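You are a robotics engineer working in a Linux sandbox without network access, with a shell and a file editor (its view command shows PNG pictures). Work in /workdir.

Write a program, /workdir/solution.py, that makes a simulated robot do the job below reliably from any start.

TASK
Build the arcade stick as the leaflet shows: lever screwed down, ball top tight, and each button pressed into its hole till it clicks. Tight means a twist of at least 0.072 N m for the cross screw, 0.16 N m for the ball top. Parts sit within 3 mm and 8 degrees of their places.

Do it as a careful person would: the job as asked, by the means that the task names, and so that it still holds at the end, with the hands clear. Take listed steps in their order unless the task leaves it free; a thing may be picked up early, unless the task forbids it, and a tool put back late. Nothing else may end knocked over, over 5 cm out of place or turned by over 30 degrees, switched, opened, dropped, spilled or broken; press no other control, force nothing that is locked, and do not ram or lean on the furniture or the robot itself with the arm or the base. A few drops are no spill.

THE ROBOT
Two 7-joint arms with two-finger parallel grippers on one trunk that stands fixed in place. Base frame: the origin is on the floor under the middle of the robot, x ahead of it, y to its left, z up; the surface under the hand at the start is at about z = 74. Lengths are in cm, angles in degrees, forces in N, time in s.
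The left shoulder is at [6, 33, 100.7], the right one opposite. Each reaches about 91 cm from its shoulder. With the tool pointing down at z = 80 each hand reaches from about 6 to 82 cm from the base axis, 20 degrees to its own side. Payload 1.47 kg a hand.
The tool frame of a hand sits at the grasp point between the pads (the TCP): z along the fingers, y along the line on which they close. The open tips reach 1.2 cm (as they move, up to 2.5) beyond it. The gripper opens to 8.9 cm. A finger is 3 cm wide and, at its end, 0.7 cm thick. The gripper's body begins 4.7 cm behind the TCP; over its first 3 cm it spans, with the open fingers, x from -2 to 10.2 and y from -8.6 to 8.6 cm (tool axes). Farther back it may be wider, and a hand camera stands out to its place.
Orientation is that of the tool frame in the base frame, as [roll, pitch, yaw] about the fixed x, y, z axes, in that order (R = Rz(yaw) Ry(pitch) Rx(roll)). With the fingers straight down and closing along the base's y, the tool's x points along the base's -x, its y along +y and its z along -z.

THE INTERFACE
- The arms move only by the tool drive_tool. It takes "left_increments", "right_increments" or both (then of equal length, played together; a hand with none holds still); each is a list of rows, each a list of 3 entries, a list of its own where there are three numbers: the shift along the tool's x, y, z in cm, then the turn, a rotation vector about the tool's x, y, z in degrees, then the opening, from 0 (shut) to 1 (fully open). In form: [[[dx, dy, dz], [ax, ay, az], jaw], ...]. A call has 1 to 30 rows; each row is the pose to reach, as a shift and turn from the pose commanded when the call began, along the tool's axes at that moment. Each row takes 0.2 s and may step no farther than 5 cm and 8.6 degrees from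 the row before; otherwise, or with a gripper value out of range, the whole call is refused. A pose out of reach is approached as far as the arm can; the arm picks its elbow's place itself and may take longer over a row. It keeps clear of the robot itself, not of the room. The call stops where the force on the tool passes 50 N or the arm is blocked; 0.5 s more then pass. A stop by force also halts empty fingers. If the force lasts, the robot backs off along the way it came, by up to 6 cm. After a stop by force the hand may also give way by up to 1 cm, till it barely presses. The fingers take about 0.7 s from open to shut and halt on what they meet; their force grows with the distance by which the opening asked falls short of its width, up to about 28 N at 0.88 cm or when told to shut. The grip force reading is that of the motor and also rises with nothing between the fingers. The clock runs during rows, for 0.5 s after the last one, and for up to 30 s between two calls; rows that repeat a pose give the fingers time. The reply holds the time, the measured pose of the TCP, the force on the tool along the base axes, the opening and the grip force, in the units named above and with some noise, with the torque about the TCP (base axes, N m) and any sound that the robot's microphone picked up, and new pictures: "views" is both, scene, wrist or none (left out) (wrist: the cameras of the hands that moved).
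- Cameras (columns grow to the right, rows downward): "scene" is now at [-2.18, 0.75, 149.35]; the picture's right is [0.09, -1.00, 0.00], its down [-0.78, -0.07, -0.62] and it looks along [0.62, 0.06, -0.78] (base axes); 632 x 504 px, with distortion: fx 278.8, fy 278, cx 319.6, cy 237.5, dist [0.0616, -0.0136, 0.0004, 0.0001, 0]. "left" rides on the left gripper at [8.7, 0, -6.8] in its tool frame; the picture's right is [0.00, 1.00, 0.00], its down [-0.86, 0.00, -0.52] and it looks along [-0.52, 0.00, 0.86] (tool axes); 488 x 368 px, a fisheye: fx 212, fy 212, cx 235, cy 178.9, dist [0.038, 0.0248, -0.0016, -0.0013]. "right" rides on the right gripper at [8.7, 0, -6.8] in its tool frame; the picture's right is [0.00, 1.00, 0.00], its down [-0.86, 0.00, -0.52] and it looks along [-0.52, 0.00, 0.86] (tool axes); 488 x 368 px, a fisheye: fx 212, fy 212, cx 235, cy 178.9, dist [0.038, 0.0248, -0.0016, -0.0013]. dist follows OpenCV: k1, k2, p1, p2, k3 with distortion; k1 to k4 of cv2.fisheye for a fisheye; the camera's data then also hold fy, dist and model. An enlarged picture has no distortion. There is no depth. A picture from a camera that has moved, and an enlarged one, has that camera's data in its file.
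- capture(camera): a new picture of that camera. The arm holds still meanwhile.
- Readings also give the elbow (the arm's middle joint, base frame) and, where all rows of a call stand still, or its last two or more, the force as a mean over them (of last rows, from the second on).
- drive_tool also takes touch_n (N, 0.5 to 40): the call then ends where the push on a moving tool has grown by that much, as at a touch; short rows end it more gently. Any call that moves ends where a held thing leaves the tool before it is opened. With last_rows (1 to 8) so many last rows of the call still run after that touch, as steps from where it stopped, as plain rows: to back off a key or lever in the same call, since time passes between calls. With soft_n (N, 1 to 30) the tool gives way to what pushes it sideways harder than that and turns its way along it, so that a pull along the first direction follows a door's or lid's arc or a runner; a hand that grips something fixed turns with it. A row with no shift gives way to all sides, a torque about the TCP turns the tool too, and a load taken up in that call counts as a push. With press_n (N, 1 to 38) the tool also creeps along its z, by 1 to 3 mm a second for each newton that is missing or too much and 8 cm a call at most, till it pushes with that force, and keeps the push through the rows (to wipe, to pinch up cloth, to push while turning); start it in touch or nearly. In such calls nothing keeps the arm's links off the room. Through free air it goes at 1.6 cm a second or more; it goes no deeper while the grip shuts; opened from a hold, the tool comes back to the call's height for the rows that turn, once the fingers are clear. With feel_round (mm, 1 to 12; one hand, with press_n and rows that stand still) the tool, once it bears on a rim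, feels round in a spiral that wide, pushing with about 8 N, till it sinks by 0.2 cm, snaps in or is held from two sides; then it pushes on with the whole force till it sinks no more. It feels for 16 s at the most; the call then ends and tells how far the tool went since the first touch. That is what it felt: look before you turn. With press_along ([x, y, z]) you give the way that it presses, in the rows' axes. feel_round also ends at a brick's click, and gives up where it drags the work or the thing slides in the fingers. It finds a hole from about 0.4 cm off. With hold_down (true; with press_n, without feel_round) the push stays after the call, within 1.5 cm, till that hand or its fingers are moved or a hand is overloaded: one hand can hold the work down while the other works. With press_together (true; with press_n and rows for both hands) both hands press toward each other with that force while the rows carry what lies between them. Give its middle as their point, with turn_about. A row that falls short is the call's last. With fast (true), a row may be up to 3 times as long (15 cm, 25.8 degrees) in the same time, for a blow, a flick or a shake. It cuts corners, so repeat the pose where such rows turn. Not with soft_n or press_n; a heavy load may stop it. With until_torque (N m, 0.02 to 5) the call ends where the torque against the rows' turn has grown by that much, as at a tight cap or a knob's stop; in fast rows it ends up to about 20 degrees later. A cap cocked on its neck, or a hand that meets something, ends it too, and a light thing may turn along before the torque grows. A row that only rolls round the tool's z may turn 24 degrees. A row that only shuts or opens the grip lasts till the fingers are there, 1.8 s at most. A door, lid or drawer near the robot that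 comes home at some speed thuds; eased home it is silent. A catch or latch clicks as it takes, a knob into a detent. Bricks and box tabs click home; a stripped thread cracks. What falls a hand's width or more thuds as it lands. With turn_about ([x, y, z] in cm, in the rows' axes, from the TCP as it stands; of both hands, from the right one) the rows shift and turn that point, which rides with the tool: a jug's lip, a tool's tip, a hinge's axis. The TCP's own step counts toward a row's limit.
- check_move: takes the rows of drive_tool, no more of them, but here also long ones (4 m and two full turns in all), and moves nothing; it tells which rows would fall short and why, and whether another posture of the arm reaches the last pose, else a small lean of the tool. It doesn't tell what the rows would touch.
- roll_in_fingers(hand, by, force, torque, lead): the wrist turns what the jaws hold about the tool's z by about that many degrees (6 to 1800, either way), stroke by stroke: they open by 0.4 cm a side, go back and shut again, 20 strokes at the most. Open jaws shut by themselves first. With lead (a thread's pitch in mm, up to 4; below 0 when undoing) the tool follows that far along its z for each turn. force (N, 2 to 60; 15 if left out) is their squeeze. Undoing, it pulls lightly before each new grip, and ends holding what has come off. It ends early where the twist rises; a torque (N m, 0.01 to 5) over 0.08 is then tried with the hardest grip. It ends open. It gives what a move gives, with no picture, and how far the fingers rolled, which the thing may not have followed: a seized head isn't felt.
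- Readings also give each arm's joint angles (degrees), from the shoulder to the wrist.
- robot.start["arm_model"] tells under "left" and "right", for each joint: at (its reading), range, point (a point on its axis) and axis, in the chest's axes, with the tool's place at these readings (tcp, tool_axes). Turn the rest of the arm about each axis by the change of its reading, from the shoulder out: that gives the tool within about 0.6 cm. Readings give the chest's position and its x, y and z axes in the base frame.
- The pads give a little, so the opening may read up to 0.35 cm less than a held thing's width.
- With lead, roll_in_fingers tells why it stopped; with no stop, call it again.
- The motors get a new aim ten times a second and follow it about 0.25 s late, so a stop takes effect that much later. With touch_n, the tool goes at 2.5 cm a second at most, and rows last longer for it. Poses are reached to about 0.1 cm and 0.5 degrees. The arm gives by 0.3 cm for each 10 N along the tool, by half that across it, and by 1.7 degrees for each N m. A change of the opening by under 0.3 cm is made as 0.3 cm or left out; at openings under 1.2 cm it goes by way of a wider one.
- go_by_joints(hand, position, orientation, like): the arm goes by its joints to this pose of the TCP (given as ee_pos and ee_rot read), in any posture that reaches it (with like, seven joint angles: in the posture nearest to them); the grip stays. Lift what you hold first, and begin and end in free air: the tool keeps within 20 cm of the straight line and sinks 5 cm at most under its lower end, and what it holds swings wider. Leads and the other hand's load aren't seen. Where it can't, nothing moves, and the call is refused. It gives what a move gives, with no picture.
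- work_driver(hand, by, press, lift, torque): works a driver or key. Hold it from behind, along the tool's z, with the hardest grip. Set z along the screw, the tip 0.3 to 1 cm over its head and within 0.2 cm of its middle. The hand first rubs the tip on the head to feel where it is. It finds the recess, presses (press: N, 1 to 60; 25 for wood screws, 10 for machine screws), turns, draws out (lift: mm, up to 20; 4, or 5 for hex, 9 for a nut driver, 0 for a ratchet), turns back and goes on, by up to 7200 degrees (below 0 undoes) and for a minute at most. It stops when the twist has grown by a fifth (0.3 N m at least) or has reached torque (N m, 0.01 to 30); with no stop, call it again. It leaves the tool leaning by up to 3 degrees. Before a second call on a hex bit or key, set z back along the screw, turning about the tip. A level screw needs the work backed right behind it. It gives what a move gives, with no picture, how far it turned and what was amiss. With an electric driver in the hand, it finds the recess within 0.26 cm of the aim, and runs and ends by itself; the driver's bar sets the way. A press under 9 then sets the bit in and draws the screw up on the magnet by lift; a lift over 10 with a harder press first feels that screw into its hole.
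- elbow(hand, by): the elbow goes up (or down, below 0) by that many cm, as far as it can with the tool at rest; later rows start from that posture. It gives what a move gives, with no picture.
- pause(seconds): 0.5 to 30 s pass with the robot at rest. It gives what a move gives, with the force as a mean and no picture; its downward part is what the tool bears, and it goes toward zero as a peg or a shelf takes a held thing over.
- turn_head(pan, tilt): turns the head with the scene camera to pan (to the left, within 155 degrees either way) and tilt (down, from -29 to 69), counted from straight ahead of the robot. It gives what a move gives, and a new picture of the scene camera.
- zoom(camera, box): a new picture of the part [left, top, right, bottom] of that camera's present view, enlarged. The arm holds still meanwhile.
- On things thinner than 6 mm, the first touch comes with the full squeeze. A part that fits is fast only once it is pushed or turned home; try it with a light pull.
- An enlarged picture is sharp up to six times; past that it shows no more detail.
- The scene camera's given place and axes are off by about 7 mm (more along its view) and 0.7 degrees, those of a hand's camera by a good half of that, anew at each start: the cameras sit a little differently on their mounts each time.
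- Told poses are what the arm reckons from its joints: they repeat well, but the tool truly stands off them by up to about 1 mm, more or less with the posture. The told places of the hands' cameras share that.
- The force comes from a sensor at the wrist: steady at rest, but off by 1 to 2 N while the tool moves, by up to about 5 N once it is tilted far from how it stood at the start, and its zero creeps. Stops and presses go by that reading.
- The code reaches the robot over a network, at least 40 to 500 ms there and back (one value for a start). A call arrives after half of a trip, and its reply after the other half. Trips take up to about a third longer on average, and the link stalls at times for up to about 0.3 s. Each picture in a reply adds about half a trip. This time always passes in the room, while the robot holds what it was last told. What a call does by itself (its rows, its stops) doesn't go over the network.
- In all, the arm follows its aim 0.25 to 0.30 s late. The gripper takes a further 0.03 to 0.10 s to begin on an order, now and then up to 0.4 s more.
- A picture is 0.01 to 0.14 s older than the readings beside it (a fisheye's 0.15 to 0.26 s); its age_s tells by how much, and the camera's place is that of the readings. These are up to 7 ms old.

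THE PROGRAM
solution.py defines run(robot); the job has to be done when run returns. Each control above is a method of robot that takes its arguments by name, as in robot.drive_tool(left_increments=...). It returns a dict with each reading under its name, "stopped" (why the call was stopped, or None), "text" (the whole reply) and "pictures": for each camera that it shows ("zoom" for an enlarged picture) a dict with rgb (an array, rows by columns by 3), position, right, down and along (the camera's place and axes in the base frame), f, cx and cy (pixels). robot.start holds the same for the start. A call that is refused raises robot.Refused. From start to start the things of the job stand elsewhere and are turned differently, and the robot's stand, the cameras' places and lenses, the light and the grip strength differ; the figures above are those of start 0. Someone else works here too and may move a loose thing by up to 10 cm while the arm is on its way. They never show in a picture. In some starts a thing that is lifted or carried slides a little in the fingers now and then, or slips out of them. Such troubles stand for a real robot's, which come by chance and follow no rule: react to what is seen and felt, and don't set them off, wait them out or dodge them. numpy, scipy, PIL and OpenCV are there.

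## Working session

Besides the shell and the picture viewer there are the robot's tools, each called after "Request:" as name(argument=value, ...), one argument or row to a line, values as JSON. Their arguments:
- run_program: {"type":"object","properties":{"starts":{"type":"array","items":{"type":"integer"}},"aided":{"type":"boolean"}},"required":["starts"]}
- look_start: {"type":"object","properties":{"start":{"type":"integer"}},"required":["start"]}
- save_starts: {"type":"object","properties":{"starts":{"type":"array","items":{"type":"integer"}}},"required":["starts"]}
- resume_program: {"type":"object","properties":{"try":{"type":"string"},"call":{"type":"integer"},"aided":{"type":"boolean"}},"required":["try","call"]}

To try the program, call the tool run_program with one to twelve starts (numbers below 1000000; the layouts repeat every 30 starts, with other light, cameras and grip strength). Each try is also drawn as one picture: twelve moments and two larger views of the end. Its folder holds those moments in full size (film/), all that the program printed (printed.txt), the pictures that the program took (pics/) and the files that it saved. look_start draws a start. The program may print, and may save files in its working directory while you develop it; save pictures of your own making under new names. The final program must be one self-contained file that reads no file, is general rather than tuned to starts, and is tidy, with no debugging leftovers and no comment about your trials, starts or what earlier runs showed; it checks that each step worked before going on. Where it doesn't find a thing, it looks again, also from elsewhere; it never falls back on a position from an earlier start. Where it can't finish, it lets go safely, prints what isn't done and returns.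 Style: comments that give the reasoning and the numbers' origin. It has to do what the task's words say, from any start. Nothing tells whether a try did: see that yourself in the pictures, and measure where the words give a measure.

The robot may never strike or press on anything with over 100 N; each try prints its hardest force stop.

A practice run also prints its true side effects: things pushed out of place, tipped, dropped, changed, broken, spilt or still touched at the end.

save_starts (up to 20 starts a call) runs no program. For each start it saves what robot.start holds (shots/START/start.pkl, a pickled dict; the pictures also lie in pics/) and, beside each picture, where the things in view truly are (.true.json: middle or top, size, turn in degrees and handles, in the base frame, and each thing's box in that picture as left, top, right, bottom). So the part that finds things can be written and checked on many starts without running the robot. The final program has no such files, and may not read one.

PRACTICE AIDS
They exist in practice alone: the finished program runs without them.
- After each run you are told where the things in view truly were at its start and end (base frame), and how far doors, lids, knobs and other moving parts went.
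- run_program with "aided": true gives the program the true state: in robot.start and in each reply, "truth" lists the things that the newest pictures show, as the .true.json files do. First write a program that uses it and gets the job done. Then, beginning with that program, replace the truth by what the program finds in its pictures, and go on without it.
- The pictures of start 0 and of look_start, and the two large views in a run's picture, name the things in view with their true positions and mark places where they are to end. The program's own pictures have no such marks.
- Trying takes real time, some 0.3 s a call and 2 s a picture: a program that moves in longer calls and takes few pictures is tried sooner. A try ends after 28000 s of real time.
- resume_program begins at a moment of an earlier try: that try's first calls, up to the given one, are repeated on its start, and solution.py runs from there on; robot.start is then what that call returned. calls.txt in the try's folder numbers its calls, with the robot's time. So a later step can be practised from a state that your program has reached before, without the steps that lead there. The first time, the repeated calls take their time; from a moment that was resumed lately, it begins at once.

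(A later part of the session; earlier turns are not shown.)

Request:
run_program(
  starts=[330,331,332,333,334,335,336,337,338,339,340,341],
  aided=true,
)

```text
start 330: the program ran to its end; ended at 1556 s after 887 calls; force stops 0; side effects: none; picture: runs/062_start330/film.png
truly, at the start (base frame, cm): arcade stick case middle [61.6, 5.7, 76.6], turned -86.0 degrees; joystick lever middle [62.6, 28.3, 77.7], turned 163.0 degrees; dust washer middle [72.0, 35.7, 76.9], turned -77.0 degrees; ball top middle [64.5, 48.1, 75.7], turned 39.0 degrees; pink push button middle [58.5, -22.4, 75.6], turned -158.0 degrees; white push button middle [49.9, -30.6, 75.6], turned 36.0 degrees; green push button middle [44.4, -28.3, 75.6], turned -104.0 degrees; blue push button middle [65.8, -30.8, 75.6], turned 95.0 degrees; red push button middle [59.2, -15.6, 75.6], turned -159.0 degrees; grey push button middle [47.9, 3.4, 75.6], turned -169.0 degrees; orange push button middle [42.8, 8.7, 75.6], turned 72.0 degrees; yellow push button middle [71.3, -28.5, 75.6], turned 162.0 degrees; electric cross screwdriver middle [51.3, 38.6, 89.9], turned -76.0 degrees; way bar (green end pushed in: it drives in; red: o middle [50.8, 38.5, 84.8], slid to 0.5 (shut -0.5, open 0.5); electric cross screwdriver shaft middle [51.4, 38.6, 79.5], turned to -0.0 degrees (shut 0.0, open 360.0); tool block middle [51.4, 38.6, 77.5], turned -76.0 degrees
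truly, at the end (base frame, cm): arcade stick case middle [59.3, 4.8, 76.6], turned -82.0 degrees; joystick lever middle [58.3, 12.9, 79.9], turned 98.0 degrees; dust washer middle [58.3, 12.8, 80.0], turned -84.0 degrees; ball top middle [58.3, 12.9, 84.3], turned 9.0 degrees; pink push button middle [57.9, -5.1, 78.4], turned -137.0 degrees; white push button middle [66.1, 2.7, 78.4], turned 73.0 degrees; green push button middle [62.3, -4.9, 78.4], turned -18.0 degrees; blue push button middle [55.5, 3.1, 78.4], turned 97.0 degrees; red push button middle [60.0, 3.1, 78.4], turned -134.0 degrees; grey push button middle [66.7, -1.8, 78.4], turned 133.0 degrees; orange push button middle [57.3, -0.9, 78.4], turned 95.0 degrees; yellow push button middle [61.7, -0.7, 78.4], turned 124.0 degrees; electric cross screwdriver middle [51.4, 38.8, 89.9], turned -76.0 degrees; way bar (green end pushed in: it drives in; red: o middle [50.8, 38.6, 84.9], slid to 0.5 (shut -0.5, open 0.5); electric cross screwdriver shaft middle [51.3, 38.6, 79.5], turned to -4681.4 degrees (shut 0.0, open 360.0); tool block middle [51.2, 38.6, 77.5], turned -76.0 degrees
truly, parts that move: way bar (green end pushed in: it drives in; red: o slides from -5 (shut) to 5 (open) mm: 5 at the start, 5 to 5 on the way, 5 at the end; electric cross screwdriver shaft turns from 0 (shut) to 360 (open) degrees: -0 at the start, -4681.4 to -0 on the way, -4681.4 at the end
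Setback: the orange is not where it was.
The arcade stick is built.

start 331: the program ran to its end; ended at 1294 s after 644 calls; force stops 0; side effects: none; picture: runs/062_start331/film.png
truly, at the start (base frame, cm): arcade stick case middle [48.1, 11.7, 76.6], turned -100.0 degrees; joystick lever middle [69.7, 12.2, 77.7], turned 155.0 degrees; dust washer middle [77.9, 33.6, 76.9], turned -77.0 degrees; ball top middle [75.6, 46.8, 75.7], turned -118.0 degrees; pink push button middle [70.0, 0.9, 75.6], turned 74.0 degrees; white push button middle [79.2, -12.1, 75.6], turned -159.0 degrees; green push button middle [58.8, -30.3, 75.6], turned 168.0 degrees; blue push button middle [61.9, -14.4, 75.6], turned 21.0 degrees; red push button middle [49.6, -23.2, 75.6], turned 162.0 degrees; grey push button middle [73.4, -4.5, 75.6], turned 170.0 degrees; orange push button middle [78.6, 13.1, 75.6], turned -114.0 degrees; yellow push button middle [69.3, -19.6, 75.6], turned 121.0 degrees; electric cross screwdriver middle [46.0, 41.4, 89.9], turned -122.0 degrees; way bar (green end pushed in: it drives in; red: o middle [45.6, 41.7, 84.8], slid to 0.5 (shut -0.5, open 0.5); electric cross screwdriver shaft middle [46.1, 41.4, 79.5], turned to -0.0 degrees (shut 0.0, open 360.0); tool block middle [46.1, 41.4, 77.5], turned -122.0 degrees
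truly, at the end (base frame, cm): arcade stick case middle [48.0, 11.8, 76.6], turned -99.0 degrees; joystick lever middle [49.5, 19.8, 79.9], turned 81.0 degrees; dust washer middle [49.5, 19.8, 80.0], turned -73.0 degrees; ball top middle [49.5, 19.8, 84.3], turned -134.0 degrees; pink push button middle [43.6, 2.8, 78.4], turned 80.0 degrees; white push button middle [53.8, 7.8, 78.4], turned -136.0 degrees; green push button middle [47.9, 1.7, 78.4], turned -92.0 degrees; blue push button middle [43.8, 11.3, 78.4], turned -1.0 degrees; red push button middle [48.1, 10.0, 78.4], turned -161.0 degrees; grey push button middle [53.1, 3.3, 78.4], turned -156.0 degrees; orange push button middle [44.3, 6.9, 78.4], turned -138.0 degrees; yellow push button middle [48.6, 5.8, 78.4], turned -167.0 degrees; electric cross screwdriver middle [46.2, 41.1, 89.9], turned -121.0 degrees; way bar (green end pushed in: it drives in; red: o middle [45.7, 41.5, 84.9], slid to 0.5 (shut -0.5, open 0.5); electric cross screwdriver shaft middle [46.0, 41.3, 79.5], turned to -4697.5 degrees (shut 0.0, open 360.0); tool block middle [46.0, 41.4, 77.5], turned -122.0 degrees
truly, parts that move: way bar (green end pushed in: it drives in; red: o slides from -5 (shut) to 5 (open) mm: 5 at the start, 5 to 5 on the way, 5 at the end; electric cross screwdriver shaft turns from 0 (shut) to 360 (open) degrees: -0 at the start, -4697.5 to -0 on the way, -4697.5 at the end
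The arcade stick is built.

start 332: the program ran to its end; ended at 2104 s after 1231 calls; force stops 0; side effects: none; picture: runs/062_start332/film.png
truly, at the start (base frame, cm): arcade stick case middle [62.3, 7.8, 76.6], turned -89.0 degrees; joystick lever middle [38.1, 21.0, 77.7], turned 82.0 degrees; dust washer middle [60.7, 35.5, 76.9], turned -92.0 degrees; ball top middle [73.8, 49.9, 75.7], turned 94.0 degrees; pink push button middle [75.8, 9.8, 75.6], turned -180.0 degrees; white push button middle [74.4, -27.1, 75.6], turned 127.0 degrees; green push button middle [40.6, -9.7, 75.6], turned 108.0 degrees; blue push button middle [53.5, -17.5, 75.6], turned 113.0 degrees; red push button middle [46.3, 10.1, 75.6], turned 86.0 degrees; grey push button middle [56.0, -31.5, 75.6], turned 68.0 degrees; orange push button middle [65.3, -16.0, 75.6], turned 163.0 degrees; yellow push button middle [56.6, -24.6, 75.6], turned 90.0 degrees; electric cross screwdriver middle [48.9, 42.9, 89.9], turned -75.0 degrees; way bar (green end pushed in: it drives in; red: o middle [48.4, 42.8, 84.8], slid to 0.5 (shut -0.5, open 0.5); electric cross screwdriver shaft middle [49.0, 42.9, 79.5], turned to -0.0 degrees (shut 0.0, open 360.0); tool block middle [49.0, 42.9, 77.5], turned -75.0 degrees
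truly, at the end (base frame, cm): arcade stick case middle [58.8, 7.5, 76.6], turned -84.0 degrees; joystick lever middle [58.1, 15.6, 79.9], turned 95.0 degrees; dust washer middle [58.1, 15.7, 80.0], turned 173.0 degrees; ball top middle [58.1, 15.6, 84.3], turned 57.0 degrees; pink push button middle [57.0, -2.3, 78.4], turned 96.0 degrees; white push button middle [65.5, 5.2, 78.4], turned -172.0 degrees; green push button middle [61.4, -2.3, 78.4], turned 96.0 degrees; blue push button middle [55.0, 5.9, 78.4], turned 97.0 degrees; red push button middle [59.4, 5.8, 78.4], turned 93.0 degrees; grey push button middle [66.0, 0.7, 78.4], turned 130.0 degrees; orange push button middle [56.6, 1.9, 78.4], turned -175.0 degrees; yellow push button middle [61.0, 1.9, 78.4], turned 36.0 degrees; electric cross screwdriver middle [49.0, 43.1, 89.9], turned -75.0 degrees; way bar (green end pushed in: it drives in; red: o middle [48.4, 42.8, 84.9], slid to 0.5 (shut -0.5, open 0.5); electric cross screwdriver shaft middle [48.8, 42.9, 79.5], turned to -4839.0 degrees (shut 0.0, open 360.0); tool block middle [48.8, 42.8, 77.5], turned -75.0 degrees
truly, parts that move: way bar (green end pushed in: it drives in; red: o slides from -5 (shut) to 5 (open) mm: 5 at the start, 5 to 5 on the way, 5 at the end; electric cross screwdriver shaft turns from 0 (shut) to 360 (open) degrees: -0 at the start, -4839 to -0 on the way, -4839 at the end
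Setback: the second screw has slipped out of the fingers.
Setback: the right hand did not get through: a pose was out of reach.
Setback: the fingers did not get hold of the white.
Setback: the pink has slipped out of the fingers.
The arcade stick is built.

start 333: the program ran to its end; ended at 1296 s after 692 calls; force stops 0; side effects: none; picture: runs/062_start333/film.png
truly, at the start (base frame, cm): arcade stick case middle [62.5, 3.0, 76.6], turned -90.0 degrees; joystick lever middle [46.5, 16.1, 77.7], turned -92.0 degrees; dust washer middle [65.8, 35.1, 76.9], turned -88.0 degrees; ball top middle [52.7, 23.0, 75.7], turned 91.0 degrees; pink push button middle [51.8, -16.7, 75.6], turned -2.0 degrees; white push button middle [75.8, -24.9, 75.6], turned 92.0 degrees; green push button middle [41.2, -12.2, 75.6], turned 25.0 degrees; blue push button middle [76.6, 11.4, 75.6], turned -56.0 degrees; red push button middle [75.4, 1.1, 75.6], turned 11.0 degrees; grey push button middle [61.4, -39.7, 75.6], turned -126.0 degrees; orange push button middle [67.6, -24.2, 75.6], turned 106.0 degrees; yellow push button middle [55.4, -32.7, 75.6], turned -44.0 degrees; electric cross screwdriver middle [55.0, 32.9, 89.9], turned -120.0 degrees; way bar (green end pushed in: it drives in; red: o middle [54.6, 33.1, 84.8], slid to 0.5 (shut -0.5, open 0.5); electric cross screwdriver shaft middle [55.1, 32.9, 79.5], turned to -0.0 degrees (shut 0.0, open 360.0); tool block middle [55.1, 32.8, 77.5], turned -120.0 degrees
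truly, at the end (base frame, cm): arcade stick case middle [60.6, 2.8, 76.6], turned -87.0 degrees; joystick lever middle [60.3, 11.0, 79.9], turned -87.0 degrees; dust washer middle [60.3, 11.0, 80.0], turned -78.0 degrees; cross screw middle [63.7, 11.1, 79.0], turned 36.0 degrees; ball top middle [60.3, 11.0, 84.3], turned 171.0 degrees; pink push button middle [58.3, -6.9, 78.4], turned -26.0 degrees; white push button middle [67.2, 0.2, 78.4], turned 125.0 degrees; green push button middle [62.7, -7.1, 78.4], turned 69.0 degrees; blue push button middle [56.7, 1.4, 78.4], turned -70.0 degrees; red push button middle [61.1, 1.1, 78.4], turned 8.0 degrees; grey push button middle [67.4, -4.3, 78.4], turned -48.0 degrees; orange push button middle [58.1, -2.7, 78.4], turned 120.0 degrees; yellow push button middle [62.5, -2.9, 78.4], turned 48.0 degrees; electric cross screwdriver middle [55.2, 32.9, 89.9], turned -120.0 degrees; way bar (green end pushed in: it drives in; red: o middle [54.7, 33.2, 84.9], slid to 0.5 (shut -0.5, open 0.5); electric cross screwdriver shaft middle [55.0, 32.9, 79.5], turned to -4595.5 degrees (shut 0.0, open 360.0)
truly, parts that move: way bar (green end pushed in: it drives in; red: o slides from -5 (shut) to 5 (open) mm: 5 at the start, 5 to 5 on the way, 5 at the end; electric cross screwdriver shaft turns from 0 (shut) to 360 (open) degrees: -0 at the start, -4595.5 to -0 on the way, -4595.5 at the end
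The arcade stick is built.

start 334: the program ran to its end; ended at 1448 s after 738 calls; force stops 0; side effects: none; picture: runs/062_start334/film.png
truly, at the start (base frame, cm): arcade stick case middle [53.5, -11.8, 76.6], turned 176.0 degrees; joystick lever middle [59.9, 14.2, 77.7], turned -138.0 degrees; dust washer middle [69.8, 23.0, 76.9], turned -97.0 degrees; ball top middle [73.1, 6.6, 75.7], turned 98.0 degrees; pink push button middle [47.9, 4.0, 75.6], turned -97.0 degrees; white push button middle [65.5, -36.5, 75.6], turned 170.0 degrees; green push button middle [61.7, -45.5, 75.6], turned 59.0 degrees; blue push button middle [37.2, -27.8, 75.6], turned -56.0 degrees; red push button middle [62.5, -26.8, 75.6], turned -169.0 degrees; grey push button middle [74.2, -31.1, 75.6], turned -10.0 degrees; orange push button middle [75.2, -20.1, 75.6], turned 40.0 degrees; yellow push button middle [46.4, -29.8, 75.6], turned -108.0 degrees; electric cross screwdriver middle [46.1, 20.0, 89.9], turned -63.0 degrees; way bar (green end pushed in: it drives in; red: o middle [45.7, 19.8, 84.8], slid to 0.5 (shut -0.5, open 0.5); electric cross screwdriver shaft middle [46.2, 20.0, 79.5], turned to -0.0 degrees (shut 0.0, open 360.0); tool block middle [46.2, 20.0, 77.5], turned -63.0 degrees
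truly, at the end (base frame, cm): arcade stick case middle [46.1, -4.3, 76.6], turned 174.0 degrees; joystick lever middle [54.2, -5.2, 79.9], turned 174.0 degrees; dust washer middle [54.2, -5.2, 80.0], turned -88.0 degrees; cross screw middle [53.8, -8.6, 79.0], turned 9.0 degrees; ball top middle [54.2, -5.2, 84.3], turned 92.0 degrees; pink push button middle [36.8, -0.6, 78.4], turned -98.0 degrees; white push button middle [42.5, -10.4, 78.4], turned -150.0 degrees; green push button middle [36.0, -4.9, 78.4], turned 85.0 degrees; blue push button middle [45.3, -0.2, 78.4], turned -31.0 degrees; red push button middle [44.3, -4.5, 78.4], turned -130.0 degrees; grey push button middle [38.0, -10.0, 78.4], turned -9.0 degrees; orange push button middle [41.0, -1.0, 78.4], turned 31.0 degrees; yellow push button middle [40.2, -5.3, 78.4], turned -84.0 degrees; electric cross screwdriver middle [46.2, 20.3, 89.9], turned -63.0 degrees; way bar (green end pushed in: it drives in; red: o middle [45.7, 19.9, 84.9], slid to 0.5 (shut -0.5, open 0.5); electric cross screwdriver shaft middle [46.1, 20.1, 79.5], turned to -4653.2 degrees (shut 0.0, open 360.0)
truly, parts that move: way bar (green end pushed in: it drives in; red: o slides from -5 (shut) to 5 (open) mm: 5 at the start, 5 to 5 on the way, 5 at the end; electric cross screwdriver shaft turns from 0 (shut) to 360 (open) degrees: -0 at the start, -4653.2 to -0 on the way, -4653.2 at the end
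The arcade stick is built.

start 335: the program ran to its end; ended at 1776 s after 1025 calls; force stops 0; side effects: none; picture: runs/062_start335/film.png
truly, at the start (base frame, cm): arcade stick case middle [59.4, -6.0, 76.6], turned -151.0 degrees; joystick lever middle [56.5, 14.2, 77.7], turned 73.0 degrees; dust washer middle [68.0, 21.6, 76.9], turned -88.0 degrees; ball top middle [77.8, 23.8, 75.7], turned -177.0 degrees; pink push button middle [67.5, -25.1, 75.6], turned 39.0 degrees; white push button middle [59.2, -52.4, 75.6], turned 49.0 degrees; green push button middle [46.2, -36.6, 75.6], turned 58.0 degrees; blue push button middle [88.9, -34.8, 75.6], turned 129.0 degrees; red push button middle [60.6, -36.2, 75.6], turned -14.0 degrees; grey push button middle [81.1, -35.9, 75.6], turned -39.0 degrees; orange push button middle [57.8, -29.2, 75.6], turned -70.0 degrees; yellow push button middle [72.3, -33.3, 75.6], turned -12.0 degrees; electric cross screwdriver middle [56.8, 28.6, 89.9], turned -116.0 degrees; way bar (green end pushed in: it drives in; red: o middle [56.4, 28.8, 84.8], slid to 0.5 (shut -0.5, open 0.5); electric cross screwdriver shaft middle [56.8, 28.6, 79.5], turned to -0.0 degrees (shut 0.0, open 360.0); tool block middle [56.9, 28.5, 77.5], turned -116.0 degrees
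truly, at the end (base frame, cm): arcade stick case middle [49.9, -4.9, 76.6], turned -146.0 degrees; joystick lever middle [56.6, -0.4, 79.9], turned 34.0 degrees; dust washer middle [56.5, -0.3, 80.0], turned -116.0 degrees; cross screw middle [58.5, -3.2, 79.0], turned 19.0 degrees; ball top middle [56.6, -0.4, 84.3], turned 32.0 degrees; pink push button middle [40.4, -8.0, 78.4], turned 80.0 degrees; white push button middle [51.0, -11.8, 78.4], turned 81.0 degrees; green push button middle [42.5, -11.8, 78.4], turned 81.0 degrees; blue push button middle [46.6, -2.2, 78.4], turned 119.0 degrees; red push button middle [48.6, -6.2, 78.4], turned 23.0 degrees; grey push button middle [47.3, -14.4, 78.4], turned -13.0 degrees; orange push button middle [43.8, -5.6, 78.4], turned 9.0 degrees; yellow push button middle [46.0, -9.4, 78.4], turned 40.0 degrees; electric cross screwdriver middle [56.9, 28.4, 89.9], turned -116.0 degrees; way bar (green end pushed in: it drives in; red: o middle [56.4, 28.7, 84.9], slid to 0.5 (shut -0.5, open 0.5); electric cross screwdriver shaft middle [56.7, 28.6, 79.5], turned to -4580.0 degrees (shut 0.0, open 360.0)
truly, parts that move: way bar (green end pushed in: it drives in; red: o slides from -5 (shut) to 5 (open) mm: 5 at the start, 5 to 5 on the way, 5 at the end; electric cross screwdriver shaft turns from 0 (shut) to 360 (open) degrees: -0 at the start, -4580 to -0 on the way, -4580 at the end
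Setback: the ball is not where it was.
Setback: the ball cannot be carried to its place.
The arcade stick is built.

start 336: the program ran to its end; ended at 1343 s after 812 calls; force stops 0; side effects: none; picture: runs/062_start336/film.png
truly, at the start (base frame, cm): arcade stick case middle [52.2, -1.6, 76.6], turned 90.0 degrees; joystick lever middle [59.8, 28.4, 77.7], turned -103.0 degrees; dust washer middle [72.3, 20.3, 76.9], turned -83.0 degrees; ball top middle [69.1, -1.3, 75.7], turned -24.0 degrees; pink push button middle [54.7, -43.0, 75.6], turned -35.0 degrees; white push button middle [58.5, -37.3, 75.6], turned -105.0 degrees; green push button middle [64.0, -42.4, 75.6], turned -180.0 degrees; blue push button middle [76.3, -34.4, 75.6], turned -23.0 degrees; red push button middle [67.8, -20.8, 75.6], turned -70.0 degrees; grey push button middle [37.4, -45.1, 75.6], turned 67.0 degrees; orange push button middle [73.0, -14.2, 75.6], turned -130.0 degrees; yellow push button middle [39.5, -23.8, 75.6], turned -66.0 degrees; electric cross screwdriver middle [46.9, 25.2, 89.9], turned -108.0 degrees; way bar (green end pushed in: it drives in; red: o middle [46.5, 25.4, 84.8], slid to 0.5 (shut -0.5, open 0.5); electric cross screwdriver shaft middle [47.0, 25.2, 79.5], turned to -0.0 degrees (shut 0.0, open 360.0); tool block middle [47.0, 25.2, 77.5], turned -108.0 degrees
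truly, at the end (base frame, cm): arcade stick case middle [51.1, -0.7, 76.6], turned 87.0 degrees; joystick lever middle [50.5, -8.7, 79.9], turned -93.0 degrees; dust washer middle [50.5, -8.7, 80.0], turned -99.0 degrees; cross screw middle [53.9, -9.0, 79.0], turned 72.0 degrees; ball top middle [50.5, -8.7, 84.3], turned -23.0 degrees; pink push button middle [54.5, 8.7, 78.4], turned 20.0 degrees; white push button middle [44.9, 2.7, 78.4], turned -59.0 degrees; green push button middle [50.1, 9.4, 78.4], turned -108.0 degrees; blue push button middle [55.2, 0.3, 78.4], turned 0.0 degrees; red push button middle [50.8, 1.1, 78.4], turned -40.0 degrees; grey push button middle [45.1, 7.2, 78.4], turned 121.0 degrees; orange push button middle [54.2, 4.5, 78.4], turned -104.0 degrees; yellow push button middle [49.8, 5.2, 78.4], turned -8.0 degrees; electric cross screwdriver middle [47.1, 25.2, 89.9], turned -108.0 degrees; way bar (green end pushed in: it drives in; red: o middle [46.6, 25.4, 84.9], slid to 0.5 (shut -0.5, open 0.5); electric cross screwdriver shaft middle [47.0, 25.3, 79.5], turned to -4581.6 degrees (shut 0.0, open 360.0)
truly, parts that move: way bar (green end pushed in: it drives in; red: o slides from -5 (shut) to 5 (open) mm: 5 at the start, 5 to 5 on the way, 5 at the end; electric cross screwdriver shaft turns from 0 (shut) to 360 (open) degrees: -0 at the start, -4581.6 to -0 on the way, -4581.6 at the end
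The arcade stick is built.

start 337: the program ran to its end; ended at 1743 s after 884 calls; force stops 0; side effects: none; picture: runs/062_start337/film.png
truly, at the start (base frame, cm): arcade stick case middle [59.9, -8.0, 76.6], turned -91.0 degrees; joystick lever middle [43.0, 11.3, 77.7], turned 30.0 degrees; dust washer middle [71.3, 21.7, 76.9], turned -93.0 degrees; ball top middle [78.3, 25.1, 75.7], turned 144.0 degrees; pink push button middle [44.3, -5.8, 75.6], turned -46.0 degrees; white push button middle [41.2, -28.4, 75.6], turned 172.0 degrees; green push button middle [56.1, -29.8, 75.6], turned -57.0 degrees; blue push button middle [73.8, -28.6, 75.6], turned -62.0 degrees; red push button middle [35.9, -21.2, 75.6], turned 143.0 degrees; grey push button middle [41.3, -39.9, 75.6], turned 122.0 degrees; orange push button middle [44.2, -19.1, 75.6], turned -152.0 degrees; yellow push button middle [62.1, -40.5, 75.6], turned -101.0 degrees; electric cross screwdriver middle [55.8, 29.1, 89.9], turned -77.0 degrees; way bar (green end pushed in: it drives in; red: o middle [55.3, 29.0, 84.8], slid to 0.5 (shut -0.5, open 0.5); electric cross screwdriver shaft middle [55.9, 29.2, 79.5], turned to -0.0 degrees (shut 0.0, open 360.0); tool block middle [55.9, 29.2, 77.5], turned -77.0 degrees
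truly, at the end (base frame, cm): arcade stick case middle [57.7, -6.6, 76.6], turned -90.0 degrees; joystick lever middle [57.8, 1.5, 79.9], turned 90.0 degrees; dust washer middle [57.8, 1.5, 80.0], turned -95.0 degrees; cross screw middle [61.2, 1.5, 79.0], turned 15.0 degrees; ball top middle [57.8, 1.5, 84.3], turned 98.0 degrees; pink push button middle [54.8, -16.2, 78.4], turned -58.0 degrees; white push button middle [64.1, -9.6, 78.4], turned -178.0 degrees; green push button middle [59.2, -16.6, 78.4], turned 17.0 degrees; blue push button middle [53.7, -7.8, 78.4], turned -64.0 degrees; red push button middle [58.1, -8.4, 78.4], turned 159.0 degrees; grey push button middle [64.1, -14.1, 78.4], turned -152.0 degrees; orange push button middle [54.9, -12.0, 78.4], turned -123.0 degrees; yellow push button middle [59.3, -12.4, 78.4], turned -133.0 degrees; electric cross screwdriver middle [56.0, 29.0, 89.9], turned -77.0 degrees; way bar (green end pushed in: it drives in; red: o middle [55.4, 29.0, 84.9], slid to 0.5 (shut -0.5, open 0.5); electric cross screwdriver shaft middle [55.9, 29.2, 79.5], turned to -4591.4 degrees (shut 0.0, open 360.0)
truly, parts that move: way bar (green end pushed in: it drives in; red: o slides from -5 (shut) to 5 (open) mm: 5 at the start, 5 to 5 on the way, 5 at the end; electric cross screwdriver shaft turns from 0 (shut) to 360 (open) degrees: -0 at the start, -4591.4 to -0 on the way, -4591.4 at the end
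Setback: the orange is not where it was.
The arcade stick is built.

start 338: the program ran to its end; ended at 1329 s after 815 calls; force stops 0; side effects: none; picture: runs/062_start338/film.png
truly, at the start (base frame, cm): arcade stick case middle [55.7, -9.4, 76.6], turned -175.0 degrees; joystick lever middle [50.6, 9.4, 77.7], turned -136.0 degrees; dust washer middle [70.3, 17.7, 76.9], turned -97.0 degrees; ball top middle [74.5, 29.3, 75.7], turned 150.0 degrees; pink push button middle [60.8, -32.0, 75.6], turned 64.0 degrees; white push button middle [54.3, -24.4, 75.6], turned -42.0 degrees; green push button middle [54.8, -37.1, 75.6], turned 21.0 degrees; blue push button middle [71.2, -30.0, 75.6], turned 122.0 degrees; red push button middle [58.7, -57.8, 75.6], turned -174.0 degrees; grey push button middle [55.5, -51.7, 75.6], turned 37.0 degrees; orange push button middle [72.8, -43.1, 75.6], turned 161.0 degrees; yellow push button middle [66.7, -23.2, 75.6], turned -83.0 degrees; electric cross screwdriver middle [55.1, 23.4, 89.9], turned -71.0 degrees; way bar (green end pushed in: it drives in; red: o middle [54.6, 23.3, 84.8], slid to 0.5 (shut -0.5, open 0.5); electric cross screwdriver shaft middle [55.1, 23.4, 79.5], turned to -0.0 degrees (shut 0.0, open 360.0); tool block middle [55.2, 23.4, 77.5], turned -71.0 degrees
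truly, at the end (base frame, cm): arcade stick case middle [48.3, -3.2, 76.6], turned -174.0 degrees; joystick lever middle [56.3, -2.5, 79.9], turned -175.0 degrees; dust washer middle [56.4, -2.5, 80.0], turned -90.0 degrees; cross screw middle [56.7, -5.9, 79.0], turned -96.0 degrees; ball top middle [56.3, -2.5, 84.3], turned 118.0 degrees; pink push button middle [38.5, -1.4, 78.4], turned 99.0 degrees; white push button middle [46.0, -9.9, 78.4], turned -22.0 degrees; green push button middle [38.5, -5.8, 78.4], turned 43.0 degrees; blue push button middle [46.7, 0.6, 78.4], turned 142.0 degrees; red push button middle [46.6, -3.8, 78.4], turned -109.0 degrees; grey push button middle [41.5, -10.3, 78.4], turned 72.0 degrees; orange push button middle [42.7, -1.0, 78.4], turned -136.0 degrees; yellow push button middle [42.7, -5.4, 78.4], turned -81.0 degrees; electric cross screwdriver middle [55.3, 23.6, 89.9], turned -71.0 degrees; way bar (green end pushed in: it drives in; red: o middle [54.8, 23.4, 84.9], slid to 0.5 (shut -0.5, open 0.5)
truly, parts that move: way bar (green end pushed in: it drives in; red: o slides from -5 (shut) to 5 (open) mm: 5 at the start, 5 to 5 on the way, 5 at the end; electric cross screwdriver shaft turns from 0 (shut) to 360 (open) degrees: -0 at the start, -4611.4 to -0 on the way, -4611.4 at the end
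Setback: the fingers did not get hold of the first screw.
The arcade stick is built.

start 339: the program ran to its end; ended at 1354 s after 793 calls; force stops 0; side effects: none; picture: runs/062_start339/film.png
truly, at the start (base frame, cm): arcade stick case middle [48.4, -5.8, 76.6], turned -176.0 degrees; joystick lever middle [76.3, -1.4, 77.7], turned -97.0 degrees; dust washer middle [72.0, 20.4, 76.9], turned -100.0 degrees; ball top middle [61.8, 12.4, 75.7], turned 158.0 degrees; pink push button middle [65.7, -20.2, 75.6], turned 110.0 degrees; white push button middle [52.8, -35.8, 75.6], turned -67.0 degrees; green push button middle [41.7, -26.9, 75.6], turned 167.0 degrees; blue push button middle [47.6, -46.2, 75.6], turned -33.0 degrees; red push button middle [73.8, -44.1, 75.6], turned -14.0 degrees; grey push button middle [75.1, -29.4, 75.6], turned -20.0 degrees; orange push button middle [51.9, -25.6, 75.6], turned 53.0 degrees; yellow push button middle [47.1, -32.6, 75.6], turned 97.0 degrees; electric cross screwdriver middle [56.6, 35.7, 89.9], turned -57.0 degrees; way bar (green end pushed in: it drives in; red: o middle [56.2, 35.5, 84.8], slid to 0.5 (shut -0.5, open 0.5)
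truly, at the end (base frame, cm): arcade stick case middle [47.1, -4.6, 76.6], turned -176.0 degrees; joystick lever middle [55.2, -4.2, 79.9], turned 3.0 degrees; dust washer middle [55.2, -4.2, 80.0], turned -87.0 degrees; cross screw middle [55.4, -7.6, 79.0], turned 7.0 degrees; ball top middle [55.2, -4.2, 84.3], turned 135.0 degrees; pink push button middle [37.3, -2.4, 78.4], turned 133.0 degrees; white push button middle [44.5, -11.2, 78.4], turned -28.0 degrees; green push button middle [37.2, -6.8, 78.4], turned 171.0 degrees; blue push button middle [45.7, -0.7, 78.4], turned 28.0 degrees; red push button middle [45.3, -5.1, 78.4], turned 41.0 degrees; grey push button middle [40.0, -11.5, 78.4], turned -2.0 degrees; orange push button middle [41.5, -2.1, 78.4], turned 87.0 degrees; yellow push button middle [41.4, -6.6, 78.4], turned 129.0 degrees; electric cross screwdriver middle [56.7, 36.0, 89.9], turned -58.0 degrees; way bar (green end pushed in: it drives in; red: o middle [56.2, 35.6, 84.9], slid to 0.5 (shut -0.5, open 0.5); electric cross screwdriver shaft middle [56.6, 35.8, 79.5], turned to -4650.6 degrees (shut 0.0, open 360.0)
truly, parts that move: way bar (green end pushed in: it drives in; red: o slides from -5 (shut) to 5 (open) mm: 5 at the start, 5 to 5 on the way, 5 at the end; electric cross screwdriver shaft turns from 0 (shut) to 360 (open) degrees: -0 at the start, -4650.6 to -0 on the way, -4650.6 at the end
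Setback: the lever is not where it was.
The arcade stick is built.

start 340: the program ran to its end; ended at 1443 s after 881 calls; force stops 0; side effects: none; picture: runs/062_start340/film.png
truly, at the start (base frame, cm): arcade stick case middle [52.9, -5.6, 76.6], turned -109.0 degrees; joystick lever middle [53.6, 21.2, 77.7], turned 152.0 degrees; dust washer middle [75.9, 22.0, 76.9], turned -78.0 degrees; ball top middle [74.5, 34.7, 75.6], turned 37.0 degrees; pink push button middle [37.9, -32.7, 75.6], turned -60.0 degrees; white push button middle [48.0, -30.5, 75.6], turned 48.0 degrees; green push button middle [67.2, -35.1, 75.6], turned -30.0 degrees; blue push button middle [64.3, -26.3, 75.6], turned 92.0 degrees; red push button middle [57.1, -42.9, 75.6], turned 107.0 degrees; grey push button middle [72.8, -26.9, 75.6], turned -121.0 degrees; orange push button middle [58.9, -50.6, 75.6], turned -6.0 degrees; yellow push button middle [54.1, -27.6, 75.6], turned 17.0 degrees; electric cross screwdriver middle [51.4, 34.7, 89.9], turned -105.0 degrees; way bar (green end pushed in: it drives in; red: o middle [50.9, 34.8, 84.8], slid to 0.5 (shut -0.5, open 0.5); electric cross screwdriver shaft middle [51.4, 34.7, 79.5], turned to -0.0 degrees (shut 0.0, open 360.0); tool block middle [51.5, 34.6, 77.5], turned -105.0 degrees
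truly, at the end (base frame, cm): arcade stick case middle [52.8, -5.6, 76.6], turned -109.0 degrees; joystick lever middle [55.6, 2.0, 79.9], turned 70.0 degrees; dust washer middle [55.6, 2.0, 80.0], turned -79.0 degrees; cross screw middle [58.8, 0.8, 79.0], turned 12.0 degrees; ball top middle [55.6, 2.0, 84.3], turned 126.0 degrees; pink push button middle [47.0, -13.8, 78.4], turned -47.0 degrees; white push button middle [57.9, -10.6, 78.4], turned 73.0 degrees; green push button middle [51.0, -15.6, 78.4], turned 28.0 degrees; blue push button middle [48.7, -5.4, 78.4], turned 70.0 degrees; red push button middle [52.6, -7.5, 78.4], turned 144.0 degrees; grey push button middle [56.4, -14.8, 78.4], turned -63.0 degrees; orange push button middle [48.4, -9.8, 78.4], turned 35.0 degrees; yellow push button middle [52.4, -11.6, 78.4], turned 87.0 degrees; electric cross screwdriver middle [51.5, 34.5, 89.9], turned -104.0 degrees; way bar (green end pushed in: it drives in; red: o middle [50.9, 34.7, 84.9], slid to 0.5 (shut -0.5, open 0.5); electric cross screwdriver shaft middle [51.3, 34.7, 79.5], turned to -4662.5 degrees (shut 0.0, open 360.0)
truly, parts that move: way bar (green end pushed in: it drives in; red: o slides from -5 (shut) to 5 (open) mm: 5 at the start, 5 to 5 on the way, 5 at the end; electric cross screwdriver shaft turns from 0 (shut) to 360 (open) degrees: -0 at the start, -4662.5 to -0 on the way, -4662.5 at the end
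Setback: the lever is not where it was.
The arcade stick is built.

start 341: the program ran to its end; ended at 1681 s after 946 calls; force stops 0; side effects: none; picture: runs/062_start341/film.png
truly, at the start (base frame, cm): arcade stick case middle [71.5, 3.1, 76.6], turned 89.0 degrees; joystick lever middle [56.2, 3.2, 77.7], turned -169.0 degrees; dust washer middle [68.9, 33.5, 76.9], turned -67.0 degrees; cross screw middle [68.4, 44.2, 74.4], turned -123.0 degrees; cross screw middle [48.4, 12.7, 74.3], turned 139.0 degrees; ball top middle [78.8, 42.4, 75.7], turned -23.0 degrees; pink push button middle [65.8, -18.9, 75.6], turned -169.0 degrees; white push button middle [52.6, -33.6, 75.6], turned 16.0 degrees; green push button middle [64.9, -30.5, 75.6], turned -149.0 degrees; blue push button middle [49.6, -14.7, 75.6], turned 70.0 degrees; red push button middle [78.5, -20.0, 75.6], turned 175.0 degrees; grey push button middle [68.0, -40.1, 75.6], turned -154.0 degrees; orange push button middle [55.5, -15.2, 75.6], turned -124.0 degrees; yellow push button middle [51.5, -22.6, 75.6], turned 122.0 degrees; electric cross screwdriver middle [54.5, 32.4, 89.9], turned -61.0 degrees; way bar (green end pushed in: it drives in; red: o middle [54.1, 32.2, 84.8], slid to 0.5 (shut -0.5, open 0.5)
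truly, at the end (base frame, cm): arcade stick case middle [58.2, 5.5, 76.6], turned 74.0 degrees; joystick lever middle [55.8, -2.2, 79.9], turned -106.0 degrees; dust washer middle [55.8, -2.2, 80.0], turned -76.0 degrees; cross screw middle [59.1, -3.2, 79.0], turned 13.0 degrees; ball top middle [55.8, -2.2, 84.3], turned -71.0 degrees; pink push button middle [63.6, 13.9, 78.4], turned -159.0 degrees; white push button middle [52.9, 10.2, 78.4], turned 57.0 degrees; green push button middle [59.5, 15.6, 78.4], turned -110.0 degrees; blue push button middle [62.4, 5.5, 78.4], turned 61.0 degrees; red push button middle [58.3, 7.4, 78.4], turned -157.0 degrees; grey push button middle [54.2, 14.5, 78.4], turned -113.0 degrees; orange push button middle [62.4, 9.9, 78.4], turned -128.0 degrees; yellow push button middle [58.3, 11.5, 78.4], turned 158.0 degrees; electric cross screwdriver middle [54.6, 32.3, 89.9], turned -61.0 degrees; way bar (green end pushed in: it drives in; red: o middle [54.1, 32.1, 84.8], slid to 0.5 (shut -0.5, open 0.5); electric cross screwdriver shaft middle [54.5, 32.4, 79.5], turned to -4627.6 degrees (shut 0.0, open 360.0)
truly, parts that move: way bar (green end pushed in: it drives in; red: o slides from -5 (shut) to 5 (open) mm: 5 at the start, 5 to 5 on the way, 5 at the end; electric cross screwdriver shaft turns from 0 (shut) to 360 (open) degrees: -4627.6 at the start, -4627.6 to -4627.6 on the way, -4627.6 at the end
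Setback: the lever is not where it was.
The arcade stick is built.
```

```bash
cd /workdir; ls dev runs | tail -80; wc -l dev/p?_*.py; for s in 332 335 338; do echo "== $s"; cat runs/062_start$s/printed.txt | head -30; done
```

```text
043_start233
043_start234
043_start237
043_start239
044_start226
044_start234
044_start237
045_start237
046_start237
047_start237
048_start237
049_start237
050_start235
050_start236
050_start238
050_start240
050_start241
050_start242
050_start243
050_start244
050_start245
050_start246
050_start247
050_start248
052_start235
053_start235
054_start204
054_start210
054_start221
054_start235
054_start244
054_start249
054_start250
054_start251
054_start252
054_start253
055_start250
056_start250
057_start254
057_start255
057_start256
057_start257
057_start258
057_start259
057_start260
057_start261
057_start262
057_start263
057_start264
057_start265
058_start301
058_start319
059_start302
059_start303
059_start306
059_start307
059_start320
059_start321
060_start302
060_start303
060_start310
060_start321
061_start311
061_start312
061_start313
061_start314
061_start315
061_start316
062_start330
062_start331
062_start332
062_start333
062_start334
062_start335
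062_start336
062_start337
062_start338
062_start339
062_start340
062_start341
   506 dev/p1_core.py
   325 dev/p2_view.py
   155 dev/p3_parts.py
   324 dev/p4_find.py
   451 dev/p5_bench.py
   400 dev/p6_handling.py
   381 dev/p7_steps.py
  2542 total
== 332
Setback: the second screw has slipped out of the fingers.
Setback: the right hand did not get through: a pose was out of reach.
Setback: the fingers did not get hold of the white.
Setback: the pink has slipped out of the fingers.
The arcade stick is built.
== 335
Setback: the ball is not where it was.
Setback: the ball cannot be carried to its place.
The arcade stick is built.
== 338
Setback: the fingers did not get hold of the first screw.
The arcade stick is built.
```

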